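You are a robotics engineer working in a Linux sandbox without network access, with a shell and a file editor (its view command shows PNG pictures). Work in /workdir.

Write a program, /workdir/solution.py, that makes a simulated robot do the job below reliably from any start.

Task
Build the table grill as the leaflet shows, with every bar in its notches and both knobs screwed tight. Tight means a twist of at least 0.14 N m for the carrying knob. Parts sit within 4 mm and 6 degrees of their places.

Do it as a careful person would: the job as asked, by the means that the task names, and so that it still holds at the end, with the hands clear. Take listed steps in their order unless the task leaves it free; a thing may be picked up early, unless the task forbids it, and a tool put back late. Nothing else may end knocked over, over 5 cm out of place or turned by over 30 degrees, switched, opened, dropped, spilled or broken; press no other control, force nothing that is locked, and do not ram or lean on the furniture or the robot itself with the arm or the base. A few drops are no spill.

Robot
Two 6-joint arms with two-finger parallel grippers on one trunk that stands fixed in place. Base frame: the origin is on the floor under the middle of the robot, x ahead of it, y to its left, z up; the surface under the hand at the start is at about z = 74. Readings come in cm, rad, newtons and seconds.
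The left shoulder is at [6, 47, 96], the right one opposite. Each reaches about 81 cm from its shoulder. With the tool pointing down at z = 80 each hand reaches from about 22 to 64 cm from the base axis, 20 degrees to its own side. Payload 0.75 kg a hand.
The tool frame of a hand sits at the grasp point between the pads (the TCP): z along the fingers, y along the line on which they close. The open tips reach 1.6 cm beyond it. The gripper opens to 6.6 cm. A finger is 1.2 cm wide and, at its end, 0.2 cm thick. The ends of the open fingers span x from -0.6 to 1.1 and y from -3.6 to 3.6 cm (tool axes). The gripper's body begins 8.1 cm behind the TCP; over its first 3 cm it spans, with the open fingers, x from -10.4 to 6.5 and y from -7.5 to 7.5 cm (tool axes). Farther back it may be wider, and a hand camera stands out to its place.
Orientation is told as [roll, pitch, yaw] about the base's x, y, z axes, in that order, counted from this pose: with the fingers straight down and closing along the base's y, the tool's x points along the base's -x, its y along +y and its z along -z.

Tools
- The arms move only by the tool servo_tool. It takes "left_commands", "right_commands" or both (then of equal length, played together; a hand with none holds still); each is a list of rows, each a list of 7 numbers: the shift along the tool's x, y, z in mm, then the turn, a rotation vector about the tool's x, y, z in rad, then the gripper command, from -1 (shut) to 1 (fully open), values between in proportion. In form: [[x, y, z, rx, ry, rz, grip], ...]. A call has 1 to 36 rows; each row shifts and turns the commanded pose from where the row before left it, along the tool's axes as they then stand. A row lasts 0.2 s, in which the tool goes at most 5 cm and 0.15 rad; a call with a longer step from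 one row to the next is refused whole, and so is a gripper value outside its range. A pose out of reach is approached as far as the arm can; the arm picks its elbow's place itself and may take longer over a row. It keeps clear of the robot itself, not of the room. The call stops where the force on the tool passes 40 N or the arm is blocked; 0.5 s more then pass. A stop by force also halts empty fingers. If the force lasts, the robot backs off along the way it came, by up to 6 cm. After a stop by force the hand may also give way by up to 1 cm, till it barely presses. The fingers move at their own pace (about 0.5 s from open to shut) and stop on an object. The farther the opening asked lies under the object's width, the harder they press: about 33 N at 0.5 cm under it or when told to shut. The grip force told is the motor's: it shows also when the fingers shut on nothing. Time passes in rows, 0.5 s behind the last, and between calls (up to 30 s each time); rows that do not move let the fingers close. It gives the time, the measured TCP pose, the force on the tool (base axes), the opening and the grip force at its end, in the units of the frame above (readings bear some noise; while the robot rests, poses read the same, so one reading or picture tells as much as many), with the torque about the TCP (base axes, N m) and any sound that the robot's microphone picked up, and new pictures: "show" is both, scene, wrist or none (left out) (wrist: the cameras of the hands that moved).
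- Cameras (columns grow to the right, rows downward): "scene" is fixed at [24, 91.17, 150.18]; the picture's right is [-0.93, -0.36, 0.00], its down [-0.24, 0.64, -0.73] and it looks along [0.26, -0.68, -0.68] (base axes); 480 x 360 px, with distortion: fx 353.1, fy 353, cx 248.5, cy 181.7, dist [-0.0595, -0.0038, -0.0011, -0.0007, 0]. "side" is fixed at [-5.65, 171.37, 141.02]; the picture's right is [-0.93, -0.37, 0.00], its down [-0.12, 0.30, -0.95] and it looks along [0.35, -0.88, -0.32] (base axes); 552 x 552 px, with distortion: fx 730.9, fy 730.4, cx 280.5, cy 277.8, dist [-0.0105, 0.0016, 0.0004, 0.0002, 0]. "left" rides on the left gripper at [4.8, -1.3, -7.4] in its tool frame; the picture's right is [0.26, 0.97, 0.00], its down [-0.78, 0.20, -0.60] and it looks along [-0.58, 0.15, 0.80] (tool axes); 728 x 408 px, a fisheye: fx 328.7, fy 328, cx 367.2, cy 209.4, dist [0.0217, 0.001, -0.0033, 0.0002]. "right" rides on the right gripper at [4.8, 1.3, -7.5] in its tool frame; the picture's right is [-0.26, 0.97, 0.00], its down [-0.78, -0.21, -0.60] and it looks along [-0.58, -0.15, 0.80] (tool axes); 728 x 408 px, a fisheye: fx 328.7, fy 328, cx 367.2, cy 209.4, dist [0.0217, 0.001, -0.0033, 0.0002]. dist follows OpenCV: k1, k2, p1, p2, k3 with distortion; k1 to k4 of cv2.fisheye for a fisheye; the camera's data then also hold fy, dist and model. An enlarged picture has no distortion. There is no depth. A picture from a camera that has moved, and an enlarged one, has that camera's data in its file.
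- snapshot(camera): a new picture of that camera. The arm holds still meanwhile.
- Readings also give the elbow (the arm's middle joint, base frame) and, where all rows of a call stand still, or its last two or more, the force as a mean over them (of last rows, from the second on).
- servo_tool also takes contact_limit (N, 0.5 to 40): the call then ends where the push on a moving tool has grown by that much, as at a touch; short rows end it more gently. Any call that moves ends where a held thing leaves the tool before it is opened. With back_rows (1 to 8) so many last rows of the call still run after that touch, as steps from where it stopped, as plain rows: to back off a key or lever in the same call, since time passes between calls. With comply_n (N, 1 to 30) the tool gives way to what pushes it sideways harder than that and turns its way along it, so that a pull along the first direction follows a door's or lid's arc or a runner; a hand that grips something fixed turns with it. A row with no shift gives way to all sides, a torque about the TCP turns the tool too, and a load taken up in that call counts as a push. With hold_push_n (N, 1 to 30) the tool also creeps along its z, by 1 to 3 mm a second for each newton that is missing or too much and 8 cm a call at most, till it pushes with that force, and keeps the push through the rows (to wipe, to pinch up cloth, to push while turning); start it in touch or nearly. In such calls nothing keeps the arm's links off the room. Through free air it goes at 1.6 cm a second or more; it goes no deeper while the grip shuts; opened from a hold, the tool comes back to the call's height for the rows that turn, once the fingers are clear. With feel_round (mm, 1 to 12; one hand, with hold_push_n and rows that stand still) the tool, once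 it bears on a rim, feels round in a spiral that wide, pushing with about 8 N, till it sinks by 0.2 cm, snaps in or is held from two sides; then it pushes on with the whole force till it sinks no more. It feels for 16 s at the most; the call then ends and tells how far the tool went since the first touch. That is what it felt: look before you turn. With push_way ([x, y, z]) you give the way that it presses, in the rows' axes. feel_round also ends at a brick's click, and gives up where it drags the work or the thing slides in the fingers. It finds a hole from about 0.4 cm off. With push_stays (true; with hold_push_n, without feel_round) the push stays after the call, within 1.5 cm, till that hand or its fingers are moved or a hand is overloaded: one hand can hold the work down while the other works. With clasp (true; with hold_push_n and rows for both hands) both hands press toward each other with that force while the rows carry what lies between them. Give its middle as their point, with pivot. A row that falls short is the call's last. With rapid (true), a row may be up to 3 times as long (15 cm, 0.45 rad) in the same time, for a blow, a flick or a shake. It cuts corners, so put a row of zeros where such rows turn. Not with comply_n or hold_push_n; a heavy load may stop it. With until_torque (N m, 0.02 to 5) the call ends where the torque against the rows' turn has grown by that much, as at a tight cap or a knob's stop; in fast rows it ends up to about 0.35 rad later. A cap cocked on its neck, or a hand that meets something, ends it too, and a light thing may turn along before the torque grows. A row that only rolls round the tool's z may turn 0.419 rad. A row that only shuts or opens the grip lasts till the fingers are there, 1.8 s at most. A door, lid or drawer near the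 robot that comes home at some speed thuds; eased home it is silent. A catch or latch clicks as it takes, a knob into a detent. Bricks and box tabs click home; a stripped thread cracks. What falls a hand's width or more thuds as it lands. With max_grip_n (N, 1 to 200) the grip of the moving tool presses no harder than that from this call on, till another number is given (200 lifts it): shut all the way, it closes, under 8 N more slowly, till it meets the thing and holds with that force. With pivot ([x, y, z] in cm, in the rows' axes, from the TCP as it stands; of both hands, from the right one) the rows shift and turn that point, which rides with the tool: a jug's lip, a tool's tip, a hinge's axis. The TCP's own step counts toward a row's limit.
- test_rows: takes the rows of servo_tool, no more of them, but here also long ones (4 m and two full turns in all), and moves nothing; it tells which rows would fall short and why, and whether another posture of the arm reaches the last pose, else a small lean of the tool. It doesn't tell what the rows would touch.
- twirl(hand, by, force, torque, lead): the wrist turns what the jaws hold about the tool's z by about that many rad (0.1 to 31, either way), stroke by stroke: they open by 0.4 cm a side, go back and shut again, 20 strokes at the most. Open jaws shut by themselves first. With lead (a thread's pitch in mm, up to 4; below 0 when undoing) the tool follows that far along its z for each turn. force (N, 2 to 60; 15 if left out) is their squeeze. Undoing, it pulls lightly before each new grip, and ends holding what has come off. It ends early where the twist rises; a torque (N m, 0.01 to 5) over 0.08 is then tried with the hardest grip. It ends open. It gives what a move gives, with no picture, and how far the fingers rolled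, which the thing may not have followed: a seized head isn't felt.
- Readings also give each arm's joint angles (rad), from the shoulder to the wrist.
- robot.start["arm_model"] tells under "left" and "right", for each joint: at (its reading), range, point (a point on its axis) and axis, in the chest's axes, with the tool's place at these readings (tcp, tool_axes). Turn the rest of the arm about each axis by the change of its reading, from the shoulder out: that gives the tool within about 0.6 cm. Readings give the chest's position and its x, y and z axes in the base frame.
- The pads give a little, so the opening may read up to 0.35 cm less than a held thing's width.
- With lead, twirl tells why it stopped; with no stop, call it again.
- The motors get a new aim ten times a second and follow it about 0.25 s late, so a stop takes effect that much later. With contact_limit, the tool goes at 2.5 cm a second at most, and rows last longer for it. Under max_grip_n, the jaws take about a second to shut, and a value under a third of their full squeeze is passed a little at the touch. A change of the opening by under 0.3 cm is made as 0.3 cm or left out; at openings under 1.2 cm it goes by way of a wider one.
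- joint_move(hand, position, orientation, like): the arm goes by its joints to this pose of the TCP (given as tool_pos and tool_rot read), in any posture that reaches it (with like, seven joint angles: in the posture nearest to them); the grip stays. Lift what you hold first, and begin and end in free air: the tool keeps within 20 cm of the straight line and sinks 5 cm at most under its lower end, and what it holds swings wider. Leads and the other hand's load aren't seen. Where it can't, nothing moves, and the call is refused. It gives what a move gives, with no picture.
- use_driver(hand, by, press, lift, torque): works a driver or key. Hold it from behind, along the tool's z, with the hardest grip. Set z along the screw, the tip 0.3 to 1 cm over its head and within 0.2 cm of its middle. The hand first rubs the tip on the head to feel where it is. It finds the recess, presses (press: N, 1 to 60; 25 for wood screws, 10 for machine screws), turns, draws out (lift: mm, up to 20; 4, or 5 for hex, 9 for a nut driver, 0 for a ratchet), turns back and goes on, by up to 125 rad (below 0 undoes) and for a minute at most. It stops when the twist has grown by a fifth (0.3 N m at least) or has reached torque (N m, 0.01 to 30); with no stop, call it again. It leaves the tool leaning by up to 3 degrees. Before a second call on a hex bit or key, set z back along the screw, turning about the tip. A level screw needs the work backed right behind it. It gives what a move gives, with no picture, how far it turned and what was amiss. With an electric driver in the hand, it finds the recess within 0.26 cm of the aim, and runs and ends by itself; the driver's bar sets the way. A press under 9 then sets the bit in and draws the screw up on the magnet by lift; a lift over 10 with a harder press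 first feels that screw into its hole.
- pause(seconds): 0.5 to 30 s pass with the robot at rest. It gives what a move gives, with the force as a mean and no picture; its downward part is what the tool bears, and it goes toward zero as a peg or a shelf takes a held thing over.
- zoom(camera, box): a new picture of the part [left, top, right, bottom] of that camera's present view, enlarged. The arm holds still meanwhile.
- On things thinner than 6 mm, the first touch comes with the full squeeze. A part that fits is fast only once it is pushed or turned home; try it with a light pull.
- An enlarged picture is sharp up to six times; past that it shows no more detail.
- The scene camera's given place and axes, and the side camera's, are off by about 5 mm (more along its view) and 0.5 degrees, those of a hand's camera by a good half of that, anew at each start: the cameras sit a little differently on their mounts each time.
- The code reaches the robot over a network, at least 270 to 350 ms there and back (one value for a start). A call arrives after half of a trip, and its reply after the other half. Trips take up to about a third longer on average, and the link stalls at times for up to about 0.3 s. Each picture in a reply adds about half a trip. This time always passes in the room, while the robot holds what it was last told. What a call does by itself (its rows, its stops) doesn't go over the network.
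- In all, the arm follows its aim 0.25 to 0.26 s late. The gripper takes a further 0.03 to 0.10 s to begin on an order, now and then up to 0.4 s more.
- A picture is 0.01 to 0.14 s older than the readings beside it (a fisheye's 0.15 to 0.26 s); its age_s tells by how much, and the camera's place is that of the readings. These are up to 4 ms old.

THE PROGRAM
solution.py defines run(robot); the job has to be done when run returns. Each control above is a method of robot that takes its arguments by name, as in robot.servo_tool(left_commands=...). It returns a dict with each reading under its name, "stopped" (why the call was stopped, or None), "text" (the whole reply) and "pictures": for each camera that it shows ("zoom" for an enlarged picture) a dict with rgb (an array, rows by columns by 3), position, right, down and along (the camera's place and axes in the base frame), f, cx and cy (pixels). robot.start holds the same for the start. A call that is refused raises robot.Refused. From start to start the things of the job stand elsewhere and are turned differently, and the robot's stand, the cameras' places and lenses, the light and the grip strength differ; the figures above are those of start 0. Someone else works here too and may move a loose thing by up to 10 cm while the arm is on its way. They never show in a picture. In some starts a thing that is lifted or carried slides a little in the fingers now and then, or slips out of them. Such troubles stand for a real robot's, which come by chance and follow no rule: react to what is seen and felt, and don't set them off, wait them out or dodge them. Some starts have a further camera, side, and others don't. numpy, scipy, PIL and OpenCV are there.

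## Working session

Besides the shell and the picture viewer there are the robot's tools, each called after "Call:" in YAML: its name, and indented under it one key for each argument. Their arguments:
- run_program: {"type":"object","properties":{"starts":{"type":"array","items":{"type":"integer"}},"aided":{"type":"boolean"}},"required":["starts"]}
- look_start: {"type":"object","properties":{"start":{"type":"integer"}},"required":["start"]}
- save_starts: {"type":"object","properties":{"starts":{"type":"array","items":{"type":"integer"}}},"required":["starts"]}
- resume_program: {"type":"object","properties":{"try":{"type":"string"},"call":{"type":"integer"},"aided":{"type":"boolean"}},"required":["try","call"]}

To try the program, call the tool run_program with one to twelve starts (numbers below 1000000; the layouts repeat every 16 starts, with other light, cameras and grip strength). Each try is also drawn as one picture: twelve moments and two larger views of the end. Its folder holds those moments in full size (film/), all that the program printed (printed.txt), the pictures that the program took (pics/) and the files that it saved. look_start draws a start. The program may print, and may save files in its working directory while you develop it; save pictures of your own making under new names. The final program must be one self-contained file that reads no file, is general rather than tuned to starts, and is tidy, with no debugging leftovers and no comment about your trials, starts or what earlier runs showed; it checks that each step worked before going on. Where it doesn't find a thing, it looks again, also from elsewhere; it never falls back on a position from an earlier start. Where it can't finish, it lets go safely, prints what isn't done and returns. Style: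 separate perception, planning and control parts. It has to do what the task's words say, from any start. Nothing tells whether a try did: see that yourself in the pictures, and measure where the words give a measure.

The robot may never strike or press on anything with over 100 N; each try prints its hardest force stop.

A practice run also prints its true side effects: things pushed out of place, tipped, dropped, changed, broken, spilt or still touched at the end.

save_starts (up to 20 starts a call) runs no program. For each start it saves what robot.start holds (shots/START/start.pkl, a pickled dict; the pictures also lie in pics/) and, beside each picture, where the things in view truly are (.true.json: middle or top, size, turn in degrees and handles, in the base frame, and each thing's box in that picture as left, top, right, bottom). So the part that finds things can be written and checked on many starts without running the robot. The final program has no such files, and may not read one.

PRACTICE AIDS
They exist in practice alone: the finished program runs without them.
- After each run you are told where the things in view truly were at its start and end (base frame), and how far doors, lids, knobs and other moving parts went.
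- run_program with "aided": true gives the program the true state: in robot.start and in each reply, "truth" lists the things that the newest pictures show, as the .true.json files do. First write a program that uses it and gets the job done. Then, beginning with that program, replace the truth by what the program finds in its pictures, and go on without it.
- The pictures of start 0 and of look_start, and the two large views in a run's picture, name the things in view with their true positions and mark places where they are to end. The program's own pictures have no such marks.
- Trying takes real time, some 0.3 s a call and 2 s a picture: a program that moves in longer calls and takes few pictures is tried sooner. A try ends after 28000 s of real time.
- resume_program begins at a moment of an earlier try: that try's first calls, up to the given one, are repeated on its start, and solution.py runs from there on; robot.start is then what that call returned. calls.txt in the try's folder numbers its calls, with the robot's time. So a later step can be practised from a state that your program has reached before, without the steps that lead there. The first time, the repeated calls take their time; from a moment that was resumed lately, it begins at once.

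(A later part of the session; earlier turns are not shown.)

```bash
cd /workdir/dev; cat src/80_job.py
```

```text
# ======================================================================================
# The job
# ======================================================================================

# Where the left camera stands and looks in the survey; the right one's are mirrored.
SURVEY = [((28, 48, 112), (45, 56)), ((40, 42, 112), (60, 50)), ((25, 32, 112), (38, 36)),
          ((40, 24, 112), (60, 28)), ((25, 16, 112), (36, 17)), ((27, 4, 114), (45, 0))]
# Views of the firebox for the calibration: azimuth from the shoulder, elevation, distance and roll.
ROUND_TRIP = [(0.7, 1.0, 30, -0.8), (0, 1.2, 32, 0.9), (-0.7, 0.9, 30, 0), (0, 0.75, 30, -1.2), (0.3, 1.1, 26, 1.6)]
PARKING = {side: joints_for(side, pose(FINGERS_DOWN, (30, shoulder[1], 106))) for side, shoulder in SHOULDERS.items()}
# How far a part goes down from where it first meets its seat.
DEPTH = {"brick": 0.6, "cup": 1.0, "gutter": 1.0, "frame": 2.6, "bearer": 1.8, "bar": 1.1, "back plate": 2.2, "knob": 0.6}
# Where a part is aimed in the tries at seating it, counted from its seat along the firebox's axes.
PROBES = [(0, 0), (0, 0), (0.1, 0.1), (-0.1, -0.1), (0.1, -0.1), (-0.1, 0.1), (0, 0)]
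# The wrist turns a knob from -STROKE to STROKE.  The torque of a tight knob, in N m, allows for the wrist's friction.
STROKE, TIGHT = 2.85, 0.28
# How many troubles in a row end the job.
PATIENCE = 5


class Job:
    def __init__(self, robot):
        self.control = Control(robot)
        self.arms = self.control.arms
        self.bench = Bench([], None)
        self.gauge = Gauge(self.bench)
        self.plan, self.site, self.fallen = None, None, {}

    # ---- Moving about ------------------------------------------------------------------

    def obstacles(self, arm):
        other = self.control.other(arm)
        return Obstacles(self.bench.but(arm.held, other.held), other.rig.balls(other.q))

    def make_room(self, arm, postures):
        """Sends the other arm aside if it is in the way of these postures."""
        other = self.control.other(arm)
        balls = np.concatenate([arm.rig.balls(q) for q in postures])
        if other.held is None and ball_gaps(balls, other.rig.balls(other.q)).min() < 3.0:
            self.go(other, PARKING[other.side])

    def go(self, arm, q):
        """Takes an arm through free air to a posture."""
        if sweep(arm.q, q) < 0.3:
            return
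        other = self.control.other(arm)
        way = route(arm.rig, arm.q, q, self.obstacles(arm))
        if way is None and other.held is None and sweep(other.q, PARKING[other.side]) > 3:
            aside = route(other.rig, other.q, PARKING[other.side], self.obstacles(other))
            if aside:
                self.control.follow({other.side: filled(aside)})
                way = route(arm.rig, arm.q, q, self.obstacles(arm))
        if way is None:
            raise Trouble(f"the {arm.side} arm finds no free way")
        self.control.follow({arm.side: filled(way)}, 3.0 if arm.held else 4.0)

    def open_wide(self, arm):
        if arm.opening < WIDE_OPEN:
            self.control.set_fingers({arm.side: WIDE_OPEN})

    def look(self, arm, eye, target, roll=0.0):
        """A view from the eye at the target, or None where the arm cannot get there."""
        obstacles = self.obstacles(arm)
        postures = [q for q in aimed(arm.side, arm.calibration.mount, np.array(eye, float), np.array(target, float))
                    if tool_pose(arm.side, q)[2, 3] > TABLE + 15 and obstacles.clearance(arm_balls(arm.side, q, WIDE_OPEN)) > 2]
        if not postures:
            return None
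        self.go(arm, min(postures, key=lambda q: abs(wrap(q[5] - q[0] - roll)) + 0.3 * abs(q[3])))
        self.open_wide(arm)
        return self.control.picture(arm)

    def overview(self, arm, shift=(0, 0, 0)):
        """Views of the arm's half of the table."""
        other, mirror = self.control.other(arm), (1, np.sign(SHOULDERS[arm.side][1]), 1)
        self.go(other, PARKING[other.side])
        views = [self.look(arm, np.add(eye, shift) * mirror, np.multiply((x, y, TABLE), mirror)) for eye, (x, y) in SURVEY]
        return [view for view in views if view]

    def look_round(self, arm, target, stations):
        """Yields views of a point from several sides."""
        (x, y, _), sign = SHOULDERS[arm.side] - target, np.sign(SHOULDERS[arm.side][1])
        for azimuth, elevation, distance, roll in stations:
            view = self.look(arm, target + distance * bearing(math.atan2(y, x) + sign * azimuth, elevation), target, sign * roll)
            if view:
                yield view

    # ---- Finding everything ------------------------------------------------------------

    def calibrate_arms(self):
        """Looks over the table and calibrates both arms on the firebox; returns its pose and all views."""
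        views, sightings = [], []
        calibrations = {side: arm.calibration for side, arm in self.arms.items()}
        for arm in self.arms.values():
            arm.calibration.reset()
            new = self.overview(arm)
            arm.calibration.measure_mount(new[:4])
            chart = Chart([arm.calibration.place(view) for view in new][-3:], np.full((len(MAP_X), len(MAP_Y)), 9.0))
            guesses = chart.candidates("firebox", UPRIGHT, 3)
            seen = sight_firebox(new[-1], [T for score, T in guesses if score > 0.8 * guesses[0][0]], 1.2)
            sightings.append((new[-1], seen))
            T = calibrate(calibrations, agreeing(sightings))
            for view in self.look_round(arm, T[:3, 3] + 3 * UP, ROUND_TRIP):
                new.append(view)
                sightings.append((view, sight_firebox(view, [T], 0.8)))
                T = calibrate(calibrations, agreeing(sightings))
            views += new
        self.go(self.arms["right"], PARKING["right"])
        first_and_last = [sightings[0][0], *self.look_round(self.arms["left"], T[:3, 3] + 3 * UP, ROUND_TRIP[:1])]
        views = [calibrations[view.side].place(view) for view in views]
        if not all(shows_firebox(view, T) for view in first_and_last):
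            raise Trouble("the firebox has been moved")
        return T, views

    def survey(self):
        T, views = self.calibrate_arms()
        self.bench.things = [Thing("firebox", T)]
        self.take_stock(views)

    def take_stock(self, views):
        """Charts all things; while a part is missing, looks again from other places."""
        for shift in ((5, 4, -3), (-2, -5, -6), None):
            chart = Chart(views)
            self.bench.things, self.bench.table = chart.take_stock(self.bench.things, self.fallen), chart.table
            if shift is None or not any(chart.missing(kind) for kind, _ in STEPS):
                return
            views = views + [view for arm in self.arms.values() for view in self.overview(arm, shift)]

    def locate(self, arm, thing):
        """Measures a thing in the arm's present view."""
        other, view = self.control.other(arm), self.control.picture(arm)
        if other.held is thing:
            seen = sight_held(thing, other.T, view, self.bench.but(thing))
        else:
            seen = fit(thing.shape, thing.T, standing_freedom(thing), [view], self.bench.but(thing), 3)
        if seen.share < 0.35:
            raise Trouble(f"the {thing.kind} is not where it was")
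        self.bench.move(thing, seen.T)
        if other.held is thing:
            other.hold = inv(other.T) @ thing.T

    # ---- Taking and leaving ------------------------------------------------------------

    def way_out(self, arm, T):
        """A hand leaves things upward, but what the other hand holds it leaves backward."""
        return -T[:3, 2] if self.control.other(arm).held else UP

    def reach_for(self, arm, thing, grip, width):
        """Measures a thing from close by and sets the open fingers round it; round a flat one they touch down."""
        T = thing.T @ grip
        self.make_room(arm, [joints_for(arm.side, shifted(T, up * UP)) for up in (0, 10)])
        self.go(arm, lookout(arm.side, T, self.obstacles(arm)))
        self.open_wide(arm)
        self.locate(arm, thing)
        T, arm.width = thing.T @ grip, width
        self.control.set_fingers({arm.side: width + PLAY_TO_TAKE})
        self.go(arm, joints_for(arm.side, shifted(T, 4 * self.way_out(arm, T))))
        if self.control.other(arm).held:
            self.control.slide(arm, T)
        else:
            overlap = apply(thing.T, thing.shape.corners)[:, 2].max() - apply(T, FINGERTIP)[2]
            self.control.aim(arm, shifted(T, 2.4 * UP), 0.2)
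            self.control.lower(arm, shifted(T, 2.4 * UP), 2.4 + max(0.0, 0.6 - overlap), 1.4)
        if np.linalg.norm((arm.T - T)[:3, 3]) > 0.55:
            raise Trouble(f"the fingers do not get round the {thing.kind}")

    def grasp(self, plan):
        """Shuts the fingers on a part; the pads set it straight between them."""
        arm, part = self.arms[plan.side], plan.part
        self.reach_for(arm, part, plan.lean @ plan.grip, plan.width)
        hold = inv(arm.T) @ part.T
        self.control.set_fingers({arm.side: 0.0})
        if not arm.grips:
            raise Trouble(f"the fingers missed the {part.kind}")
        arm.held, arm.hold = part, squared(hold, plan.grip)

    def take(self, plan):
        arm, part = self.arms[plan.side], plan.part
        self.grasp(plan)
        rise = 2.5 + (DEPTH[part.kind] if part.carrier is self.bench.firebox else 1.4 if part.carrier else 0.0)
        part.carrier = part.seat = None
        self.control.slide(arm, shifted(arm.T, rise * UP))

    def let_go(self, arm):
        T, arm.held = arm.T, None
        self.control.set_fingers({arm.side: arm.width + PLAY_TO_LEAVE})
        self.control.slide(arm, shifted(T, 4 * self.way_out(arm, T)))

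    def put_down(self, arm, goal, anyhow=False):
        """Sets the held part down; a plate has to find its slot, unless it is to be left anyhow where it comes to rest."""
        part, hold = arm.held, squared(arm.hold, self.plan.grip)
        T, swing = goal @ inv(hold), (hold @ self.plan.grip)[:3, :3]
        if part.kind not in ROUND and np.linalg.norm(rotvec(swing)) > 0.25 * (part.kind in PLATES):
            T = T @ turned(UPRIGHT, FINGERTIP, swing)
        height = 2.2 + apply(goal, part.shape.corners)[:, 2].min() - apply(T @ arm.hold, part.shape.corners)[:, 2].min()
        self.make_room(arm, [joints_for(arm.side, shifted(T, up * UP)) for up in (0, 8)])
        self.go(arm, joints_for(arm.side, shifted(T, (height + 1.8) * UP)))
        for across in (0, 0.15, -0.15, 0.3, -0.3):
            above = shifted(T, height * UP + across * goal[:3, 1])
            self.control.aim(arm, above, 0.18)
            self.control.lower(arm, above, height + 0.4, 1.3)
            if part.kind not in PLATES or (arm.T - T)[2, 3] < 0.8 or (anyhow and across < 0):
                self.let_go(arm)
                part.T = laid_down(part.T, UPRIGHT)
                return
            self.control.slide(arm, shifted(above, UP))
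        raise Trouble(f"the {part.kind} does not go back into its slot")

    def hand_over(self, giver, plan):
        """Holds a part out to the other arm, which takes it on; one that was misjudged is put back."""
        q = joints_for(giver.side, plan.goal @ plan.turn @ inv(giver.hold))
        self.make_room(giver, [q])
        self.go(giver, q)
        try:
            self.grasp(plan.onward)
        except WrongSideUp:
            self.put_down(giver, plan.origin)
            plan.part.T = overturned(plan.part.shape, plan.origin)
        else:
            self.plan = plan.onward
            self.let_go(giver)
            self.deliver(plan.onward)

    # ---- Seating -----------------------------------------------------------------------

    def post_watcher(self, arm, part, postures):
        """Brings the other arm to where it sees the part that this one holds, clear of these postures."""
        watcher = self.control.other(arm)
        obstacles = Obstacles(self.bench.things, np.concatenate([arm.rig.balls(q) for q in postures + [arm.q]]))
        self.go(watcher, best_viewpoint(watcher, arm, part, self.bench, obstacles))
        self.open_wide(watcher)

    def pictures(self, arm, part):
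        """Views of a part by the grill from the arm beside it and, enlarged, from the other one."""
        watcher = self.control.other(arm)
        return self.control.picture(arm), self.control.picture(watcher, window(watcher, part))

    def measure_held(self, arm, seat):
        """Measures the held part against the grill; returns where its seat truly is."""
        part, best = arm.held, Fit(arm.held.T)
        hold = squared(arm.hold, self.plan.grip) if part.kind in PLATES else arm.hold
        part.T = arm.T @ hold
        for slack in (1.0, 3.0):
            views = self.pictures(arm, part)
            seen = self.gauge.measure(part, hold_freedom(part.kind, hold, slack), *views)
            best = seen if seen.share > best.share + 0.08 else best
            if best.share > 0.55:
                break
        if not best.share:
            raise Trouble(f"the {part.kind} is not seen in the hand")
        part.T, arm.hold, goal = best.T, inv(arm.T) @ best.T, self.bench.firebox.T @ seat
        return pose(goal[:3, :3], self.gauge.stud(part, views)) if part.kind == "knob" else goal

    def seat(self, arm, seat, turn):
        """Lowers the held part into its seat, guided by both cameras."""
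        part, goal = arm.held, self.bench.firebox.T @ seat
        depth, rest, tolerance = DEPTH[part.kind], THREAD * (part.kind == "knob"), 0.06 if part.kind == "knob" else 0.1

        def tool_at(x, y, z):
            T = shifted(goal, rest * UP + self.bench.firebox.T[:3, :3] @ (x, y, z)) @ turn @ inv(arm.hold)
            if joint_room(joints_for(arm.side, T)) < -0.2:
                raise Trouble(f"the {part.kind} has turned too far in the fingers")
            return T

        postures = [joints_for(arm.side, tool_at(0, 0, z)) for z in (0, depth + 2.0)]
        self.make_room(arm, postures)
        self.go(arm, joints_for(arm.side, tool_at(0, 1.2 * (part.kind == "back plate"), depth + 2.0)))
        self.post_watcher(arm, part, postures)
        goal = self.measure_held(arm, seat)
        for attempt, (x, y) in enumerate(PROBES):
            self.control.slide(arm, tool_at(0, 0, depth + 1.6))
            self.control.descend(arm, tool_at(0, 0, depth + 0.7))
            goal = self.measure_held(arm, seat)
            self.control.aim(arm, tool_at(x, y, depth + 0.4), tolerance)
            self.control.lower(arm, tool_at(x, y, depth + 0.4), depth + 0.6)
            goal = self.measure_held(arm, seat)
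            if seated(part, goal, drop=max(0.3, depth * (0.35 if attempt else 0.25))):
                return
        raise Trouble(f"the {part.kind} does not go into its seat")

    def confirm(self, arm, part):
        """Checks that a part which has been let go sits in its seat, where it has some play."""
        seen = self.gauge.measure(part, freedom(0.15, [0.04, 0.02, 0.02]), *self.pictures(arm, part))
        part.T = seen.T
        if not (seen.share and seated(part, self.bench.firebox.T @ part.seat, 1.3)):
            part.seat = None
            raise Trouble(f"the {part.kind} did not stay in its seat")

    def deliver(self, plan):
        """Brings the held part to its goal."""
        arm, part = self.arms[plan.side], plan.part
        if plan.onward:
            self.hand_over(arm, plan)
        elif plan.seat is None:
            self.put_down(arm, plan.goal @ plan.turn)
        else:
            self.seat(arm, plan.seat, plan.turn)
            self.let_go(arm)
            part.carrier, part.seat = self.bench.firebox, plan.seat
            self.confirm(arm, part)
        self.plan = None

    def carry_out(self, plan):
        self.plan = plan
        self.take(plan)
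        self.deliver(plan)

    # ---- Screwing ----------------------------------------------------------------------

    def wind_back(self, arm, knob, height):
        """Turns the open hand back, measuring the knob from round about, and sets it on the knob's axis."""
        self.control.set_fingers({arm.side: arm.width + PLAY_TO_TAKE})
        views = []
        for angle in (0.7 * STROKE, 0.0, -STROKE):
            self.control.roll(arm, angle)
            views.append(self.control.picture(arm))
        seen = fit(knob.shape, knob.T, freedom(0.15, 0.01), views, self.bench.but(knob))
        if seen.share > 0.2:
            knob.T = seen.T
        q = joints_for(arm.side, pose(FINGERS_DOWN, knob.T[:3, 3] + height * UP))
        T = tool_pose(arm.side, np.r_[q[:5], arm.q[5]])
        if np.linalg.norm((arm.T - T)[:3, 3] * [1, 1, 0.3]) > 0.13:
            self.control.aim(arm, T, 0.07)
        self.control.relax([arm])

    def screw(self, knob):
        """Runs a knob down its thread in a light grip, which slips at the end, and tightens it in a firm one."""
        side, grip, width = self.bench.grip_to_turn(knob)
        arm, q = self.arms[side], joints_for(side, knob.T @ grip)
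        self.make_room(arm, [np.r_[q[:5], angle] for angle in np.linspace(-STROKE, STROKE, 12)])
        self.reach_for(arm, knob, grip, width)
        self.control.relax([arm])
        for stroke in range(13):
            self.wind_back(arm, knob, grip[2, 3])
            if (knob.T - self.bench.firebox.T @ knob.seat)[2, 3] < 0.3:
                self.control.set_fingers({side: 0.0})
                knob.tight = arm.grips and self.control.twist_tight(arm, TIGHT)
                if knob.tight:
                    self.let_go(arm)
                    return
            self.control.set_fingers({side: 0.0}, max(7.0, 2.0 * stroke - 7.0))
            if not arm.grips:
                raise Trouble("the fingers missed the knob")
            self.control.roll(arm, STROKE)
        raise Trouble("the knob does not get tight")

    # ---- Bringing the firebox within reach -----------------------------------------------

    def drag(self, drag):
        firebox, grips, arms = self.bench.firebox, grips_of("firebox"), list(self.arms.values())
        for arm in arms:
            self.reach_for(arm, firebox, grips.poses[drag.rows[arm.side], 0], grips.width[drag.rows[arm.side]])
            if np.linalg.norm((firebox.T - drag.path[0])[:2, 3]) > 1.0:
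                raise Trouble("the firebox has been moved")
        self.control.set_fingers({side: 0.0 for side in self.arms})
        holds = {arm.side: inv(drag.path[0]) @ arm.T for arm in arms}
        path = drag.path
        for _ in range(4):
            self.control.follow({side: [joints_for(side, T @ hold) for T in path] for side, hold in holds.items()}, 0.8, 0.0)
            now = pose_between(*[[apply(T, FINGERTIP) for T in tools] for tools in (holds.values(), [arm.T for arm in arms])])
            self.bench.move(firebox, now)
            lag = drag.path[-1] @ inv(now)
            if np.linalg.norm(apply(lag @ now, firebox.shape.corners) - apply(now, firebox.shape.corners), axis=1).max() < 0.5:
                break
            path = [now, lag @ path[-1]]
        self.control.relax(arms)
        self.control.set_fingers({side: grips.width[row] + PLAY_TO_TAKE for side, row in drag.rows.items()})
        self.control.follow({arm.side: [arm.q, joints_for(arm.side, shifted(arm.T, 4 * UP))] for arm in arms}, 1.0)
        self.go(arms[0], lookout(arms[0].side, now @ holds[arms[0].side], self.obstacles(arms[0])))
        self.open_wide(arms[0])
        self.locate(arms[0], firebox)

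    def run_errands(self, path):
        for _ in range(8):
            errand = next_errand(self.bench, path)
            if errand is None:
                return
            self.carry_out(errand)

    def bring_firebox(self):
        """Drags the firebox to where the arms reach its seats, unless it stands there already."""
        if self.site is not None and np.abs(self.bench.firebox.T - self.site)[:2, 3].max() < 1.5:
            return
        for _ in range(3):
            drag = plan_drag(self.bench)
            if drag is None:
                break
            self.run_errands(drag.path)
            self.drag(drag)
        self.run_errands(self.bench.firebox.T[None])
        self.site = self.bench.firebox.T

    # ---- The leaflet's steps, and what to do after trouble -----------------------------------

    def assemble(self):
        for kind, seats in STEPS:
            for _ in range(4 * len(seats) + 2):
                if kind == "knob" and self.bench.slack_knobs():
                    self.screw(self.bench.slack_knobs()[0])
                elif self.bench.vacant(kind):
                    self.carry_out(self.bench.next_transfer(kind, seats))
                else:
                    break
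            else:
                raise Trouble(f"a {kind} does not get to its place")

    def inspect(self):
        """Looks the grill over from both sides and forgets the parts that are out of their seats; returns the views."""
        views = []
        for arm in self.arms.values():
            other = self.control.other(arm)
            self.go(other, PARKING[other.side])
            views += self.look_round(arm, self.bench.firebox.T[:3, 3] + 8 * UP, ROUND_TRIP[:3])
        for part in self.gauge.displaced(views):
            self.forget(part)
        return views

    def forget(self, part, *earlier):
        """Strikes a part off the chart, and notes the poses near which it will be."""
        self.bench.things = self.bench.but(part)
        self.fallen[part.kind] = [part.T, *earlier]

    def withdraw(self):
        """Opens the hands that hold nothing, and lifts both hands clear of what is near."""
        self.control.relax(self.arms.values())
        for arm in sorted(self.arms.values(), key=lambda arm: arm.held is not None):
            if arm.held and not arm.grips:
                self.forget(arm.held)
                arm.held = None
            if arm.held is None and arm.opening < WIDE_OPEN and (arm.opening == 0 or arm.opening < arm.gap - 0.1):
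                self.control.set_fingers({arm.side: max(arm.gap + PLAY_TO_TAKE, 2.0)})
            if Obstacles(self.bench.but(arm.held)).clearance(arm.rig.balls(arm.q)) < 2.5:
                self.control.slide(arm, shifted(arm.T, 5 * self.way_out(arm, arm.T)))

    def find_firebox(self, views):
        chart = Chart(views, self.bench.table)
        chart.find_carrier("firebox", self.bench.things)
        self.bench.move(self.bench.firebox, chart.known[0].T)

    def recover(self):
        """Finds out how things stand.  A part that is still held gets one more try before it is put back."""
        self.withdraw()
        plan, views = self.plan, []
        if plan:
            arm, spot = self.arms[plan.side], np.minimum(plan.part.middle, (np.inf, np.inf, TABLE + 8))
            plan.setbacks += 1
            grips_of(plan.part.kind).cost[plan.row] += 0.4
            if arm.held and plan.setbacks % 2:
                free = self.control.other(arm)
                self.find_firebox(self.overview(free)[-3:] + list(self.look_round(free, self.bench.firebox.middle, ROUND_TRIP[:3])))
                return
            if arm.held:
                self.put_down(arm, plan.origin)
            self.plan = None
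            self.forget(plan.part, plan.origin)
            self.go(self.control.other(arm), PARKING[self.control.other(arm).side])
            views += self.look_round(arm, spot, ROUND_TRIP[:3])
        views += [view for arm in self.arms.values() for view in self.overview(arm)]
        if self.bench.progress():
            self.find_firebox(views)
            views += self.inspect()
        self.take_stock(views)

    def build(self):
        """Works on after each trouble, until the grill is done or too many come without any progress."""
        troubles, progress = 0, 0
        while troubles < PATIENCE:
            try:
                if self.bench.table is None:
                    self.survey()
                elif troubles:
                    self.recover()
                if self.plan:
                    self.deliver(self.plan)
                self.bring_firebox()
                self.assemble()
                self.inspect()
                if not self.bench.undone():
                    return
                raise Trouble("a part is out of its seat")
            except (Trouble, np.linalg.LinAlgError) as trouble:
                print(f"Trouble: {trouble}.")
                troubles = 1 if self.bench.progress() > progress else troubles + 1
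                progress = max(progress, self.bench.progress())

    def finish(self):
        """Lets go and takes the hands clear."""
        for _ in range(3):
            try:
                self.withdraw()
                for arm in self.arms.values():
                    if arm.held:
                        self.put_down(arm, self.plan.origin, anyhow=True)
                    self.go(arm, PARKING[arm.side])
                return
            except Trouble as trouble:
                print(f"Trouble: {trouble}.")


def run(robot):
    work(Job(robot))


def work(job):
    job.build()
    job.finish()
    undone = job.bench.undone()
    print("Not done: " + ", ".join(undone) + "." if undone else "The grill is built.")
```

```bash
cd /workdir/dev; cat debug.py; cat t6.py; cat pat.py; ls /workdir; ls /workdir/runs | tail -20
```

```text
# ---------------- development add-on ----------------
import pickle, time, traceback, os
np.set_printoptions(precision=2, suppress=True, linewidth=200)
import sys, types
sys.modules['sol'] = types.ModuleType('sol'); sys.modules['sol'].__dict__.update(globals())
for c in (Arm, Thing, Calibration, Fit): c.__module__ = 'sol'
class Rec:
    def __init__(s, robot):
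        s.robot, s.Refused, s.start, s.clock, s.truth, s.calls, s.pic, s.text = robot, robot.Refused, robot.start, robot.start['clock'], [], 0, None, ''
    def __getattr__(s, k):
        f = getattr(s.robot, k)
        def g(**kw):
            r = f(**kw); s.calls += 1; s.last = r; s.clock = r.get('clock', s.clock); s.text = r.get('text', '')
            if r.get('truth'): s.truth = r['truth']
            if k in ('snapshot', 'zoom'): s.pic = list(r['pictures'].values())[0]
            if r.get('stopped') or 'sound' in r or 'heard' in s.text: say('REPLY', k, r.get('stopped'), r.get('sound'))
            return r
        return g
R = J = None; LOG = []; MOVES = []; EVENTS = []; PICS = []
def say(*a, loud=False):
    line = '%4.0fs #%d ' % (R.clock, R.calls) + ' '.join(str(x) for x in a); LOG.append(line)
    open('log.txt', 'a').write(line + '\n')
    if loud: print(line)
def mm(A, B, c=(0, 0, 0)):
    C = pose(None, c); d = untwist(inv(A @ C) @ B @ C); return '[%.1f %.1f %.1f | %.1f %.1f %.1f]' % (*(10 * d[:3]), *np.degrees(d[3:]))
def hook(cls, name):
    def deco(f):
        old = getattr(cls, name); setattr(cls, name, lambda self, *a, **k: f(old, self, *a, **k))
    return deco
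def state():
    return [(t.kind, t.T.copy(), t.seat is not None) for t in J.bench.things]
@hook(Control, 'picture')
def _(old, self, arm, window=None):
    v = old(self, arm, window); v.n = len(PICS); p = dict(R.pic); p['rgb'] = None
    PICS.append(dict(pic=p, side=v.side, read=v.read, gap=arm.gap, balls=v.balls, T=v.T.copy(), mount=v.mount, things=state(), truth=R.truth, call=R.calls)); return v
@hook(Control, 'follow')
def _(old, self, paths, speed=4.0, gain=0.5):
    b = {s: (self.arms[s].read.copy(), self.arms[s].bias.copy()) for s in paths}; free = gain > 0 or speed > 1
    try: old(self, paths, speed, gain)
    finally:
        for s in paths:
            a = self.arms[s]; MOVES.append(dict(side=s, before=b[s][0], bias=b[s][1], goal=paths[s][-1], q=a.q, read=a.read.copy(), u=a.command.copy(), way=a.way.copy(), free=free, held=a.held and a.held.kind, hold=a.hold, call=R.calls))
@hook(Control, 'aim')
def _(old, self, arm, T, *a):
    n = R.calls; old(self, arm, T, *a); say('  aim', (10 * (arm.T - T)[:3, 3]).round(1), 'in', (R.calls - n) // 2)
@hook(Control, 'lower')
def _(old, self, arm, T, *a):
    n = len(MOVES); old(self, arm, T, *a); say('  lower', *[(10 * (tool_pose(arm.side, m['q']) - tool_pose(arm.side, m['goal']))[:3, 3]).round(1) for m in MOVES[n:]])
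@hook(Control, 'roll')
def _(old, self, arm, angle):
    T = arm.T; old(self, arm, angle); lag = angle - arm.read[5]
    if arm.opening == 0: say('  roll to %.2f lag %.3f torque %.2f' % (angle, lag, arm.torque), 'gap', arm.gap, 'tcp moved', (10 * (arm.T - T)[:3, 3]).round(1), R.last.get(arm.side + '_mean force'), R.last[arm.side + '_grip_force'])
@hook(Gauge, 'stud')
def _(old, self, knob, views):
    FITS.clear(); p = old(self, knob, views); f = FITS[0]; F = self.bench.firebox.T; say('  stud %.2f/%d' % (f[2].share, f[2].count), (10 * apply(inv(F), p)).round(1), 'knob off', (10 * (knob.T[:3, 3] - p) @ F[:3, :3]).round(1)); return p
@hook(Job, 'screw')
def _(old, self, knob):
    checkpoint(); say('== screw'); old(self, knob)
@hook(Job, 'wind_back')
def _(old, self, arm, knob, *a):
    FITS.clear()
    try: return old(self, arm, knob, *a)
    finally:
        if FITS: f = FITS[0]; say('  regrip', f[0], '%.2f/%d' % (f[2].share, f[2].count), mm(f[1], f[2].T), 'at', (10 * apply(inv(self.bench.firebox.T), knob.T[:3, 3])).round(1), 'tool off', (10 * (arm.T - knob.T)[:3, 3]).round(1))
@hook(Job, 'recover')
def _(old, self):
    say('== recover'); old(self); say('  recovered', *['%s:%d' % (k, len(self.bench.all(k))) for k in MODELS])
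@hook(Gauge, 'displaced')
def _(old, self, views):
    FITS.clear(); parts = [t for t in self.bench.things if t.seat is not None]; before = state(); out = old(self, views)
    say('  inspect anchors', *['%.2f' % f[2].share for f in FITS[:len(views)]])
    for t, f in zip(parts, FITS[len(views):]): say('  inspect', t.kind, '%.2f/%d' % (f[2].share, f[2].count), mm(self.bench.firebox.T @ t.seat, f[2].T, t.shape.centre))
    EVENTS.append(dict(what='inspect', views=[(v.n, v.T.copy()) for v in views], fits=list(FITS), before=before)); return out
_print = print
def print(*a):
    if str(a[0]).startswith('Trouble'): say('!!', *a, [f.name for f in traceback.extract_tb(sys.exc_info()[2]) if f.name not in ('_', '<lambda>')][1:]); a = ('%.0fs #%d' % (R.clock, R.calls), J.plan.part.kind if J.plan else '') + a
    _print(*a)
@hook(Control, 'set_fingers')
def _(old, self, openings, force=200):
    old(self, openings, force)
    if min(openings.values()) == 0: say('  closed', [self.arms[s].gap for s in openings])
_fit = fit; FITS = []
def fit(shape, T0, free, views, others=(), tries=2):
    seen = _fit(shape, T0, free, views, others, tries); FITS.append((getattr(views[0], 'n', -1), T0, seen, views[0].T.copy(), free)); return seen
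@hook(Gauge, 'measure')
def _(old, self, part, free, near, far):
    FITS.clear(); T0 = part.T; before = state(); index = self.bench.things.index(part); best = old(self, part, free, near, far); c = part.shape.centre
    F = self.bench.firebox.T; seat = min((F @ s @ t for s in dict(STEPS)[part.kind] for t in grips_of(part.kind).turns), key=lambda T: np.linalg.norm((T - best.T)[:3] * [3, 3, 3, 1]))
    say('  gauge', near.n, far.n, 'anch %.2f/%d %.2f/%d' % tuple(x for f in FITS[:2] for x in (f[2].share, f[2].count)), *['%.2f/%d%s' % (f[2].share, f[2].count, mm(f[1], f[2].T, c)) for f in FITS[2:]], 'seat', mm(seat, best.T, c))
    EVENTS.append(dict(what='gauge', kind=part.kind, index=index, near=near.n, far=far.n, fits=list(FITS), before=before, after=state(), best=best, free=free)); return best
@hook(Job, 'locate')
def _(old, self, arm, thing):
    FITS.clear(); before = state()
    try: return old(self, arm, thing)
    finally:
        for n, T0, seen, _, _ in sorted(FITS, key=lambda f: -f[2].share)[:1]: say('  locate', n, thing.kind, '%.2f/%d' % (seen.share, seen.count), mm(T0, seen.T, thing.shape.centre))
        EVENTS.append(dict(what='locate', kind=thing.kind, index=self.bench.things.index(thing), fits=list(FITS), before=before, after=state()))
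def dump(): pickle.dump(dict(pics=PICS, moves=MOVES, events=EVENTS, resumed=R.start['clock'] > 0), open('debug.pkl', 'wb'))
def checkpoint():
    dump()
    pickle.dump(dict(arms=J.arms, things=J.bench.things, table=J.bench.table, seats=[[(i, j) for i, (k, ss) in enumerate(STEPS) for j, s in enumerate(ss) if s is t.seat] for t in J.bench.things]), open('state%d.pkl' % R.calls, 'wb'))
@hook(Job, 'carry_out')
def _(old, self, plan):
    g = plan.grip; checkpoint()
    say('==', plan.part.kind, plan.side, 'from', plan.part.T[:2, 3], 'to', 'seat' if plan.seat is not None else 'spot', (plan.goal if plan.seat is None else plan.seat)[:2, 3], 'tilt %.0f' % np.degrees(math.acos(min(1, -g[2, 2]))), 'tip', apply(g, FINGERTIP), 'lean %.0f' % np.degrees(rotvec(plan.lean[:3, :3])[0]), *(['HANDOVER at', plan.goal[:3, 3], 'on to', plan.onward.goal[:2, 3]] if plan.onward else [])); old(self, plan)
@hook(Job, 'drag')
def _(old, self, drag):
    checkpoint(); say('== drag', drag.path[0][:2, 3], '%.0f' % np.degrees(yaw_of(drag.path[0])), '->', drag.path[-1][:2, 3], '%.0f' % np.degrees(yaw_of(drag.path[-1]))); old(self, drag); say('  dragged', mm(drag.path[-1], self.bench.firebox.T))
@hook(Job, 'survey')
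def _(old, self):
    if RESUME and R.start['clock'] > 0:
        S = pickle.load(open(RESUME, 'rb')); self.arms.update(S['arms']); self.bench.things, self.bench.table = S['things'], S['table']
        for t in S['things']: t.T[:3, :3] = nearest_rotation(t.T[:3, :3])
        for t, s in zip(S['things'], S['seats']): t.seat = STEPS[s[0][0]][1][s[0][1]] if s else None
        return
    old(self); say('survey', *['%s:%d' % (k, len(self.bench.all(k))) for k in MODELS if len(self.bench.all(k)) != dict((k, len(s)) for k, s in STEPS).get(k, 1)])
RESUME = None
def run(robot):
    global R, J
    R = Rec(robot); t0 = time.time()
    if not (RESUME and R.start['clock'] > 0): J = Job(R)
    else:
        J = Job.__new__(Job); J.control = Control.__new__(Control); J.control.robot = R; J.arms = J.control.arms = {}; J.bench = Bench([], None); J.gauge = Gauge(J.bench); J.plan, J.fallen = None, {}; J.survey(); J.site = J.bench.firebox.T
    try: work(J); say('end', loud=True)
    except Exception as e:
        say('FAILED', repr(e), loud=True); say(*['%s:%d' % (f.name, f.lineno) for f in traceback.extract_tb(e.__traceback__) if f.name not in ('_', '<lambda>')], loud=True)
    dump(); print('real %.0f s, %d MB' % (time.time() - t0, __import__('resource').getrusage(0).ru_maxrss // 1024))
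from lib import *
def moves(run,a,b):
    D=dbg(run)
    for m in D['moves']:
        if a<=m['call']<=b:
            T=tool_pose(m['side'],m['q']); G=tool_pose(m['side'],m['goal'])
            print(m['call'],m['side'],'q',m['q'],'goal',G[:3,3],'z',G[:3,2],'err mm',10*(T-G)[:3,3],'dq mrad',(1000*(m['q']-m['goal'])).round(0),'g',gravity_torques(m['side'],m['q'])[1:3])
    return D
if __name__=='__main__':
    D=moves('035_start105',119,128)
    arms,b=state('035_start105',120)
    m=[m for m in D['moves'] if m['call']==125][0]
    for t in b.things: 
        c=Obstacles([t]).clearance(arm_balls('right',m['q'],4.4))
        if c<3: print(t.kind,t.T[:3,3],c)
    print([ (t['name'],t['centre'],t['yaw']) for t in D['pics'][40]['truth']][:6]); print(b.firebox.T, b.all('rack')[0].T)
    ims=[draw(dview(D,40),b.things,tag='40')]+[draw(dview(D,n),b.things,tag=str(n)) for n in (41,42,43)]
    sheet(ims,2)
    print(); moves('035_start101',416,421); print(); moves('035_start106',697,703);print(); moves('035_start106',748,773)

PATIENCE = 3
__pycache__
dev
m0.png
m1.png
mont.py
pics
runs
shots
solution.py
start0
v.png
v1.png
v2.png
032_start88
032_start89
032_start90
033_start84
034_start91
034_start92
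034_start93
034_start94
034_start95
034_start96
034_start97
034_start98
035_start100
035_start101
035_start102
035_start103
035_start104
035_start105
035_start106
035_start99
```

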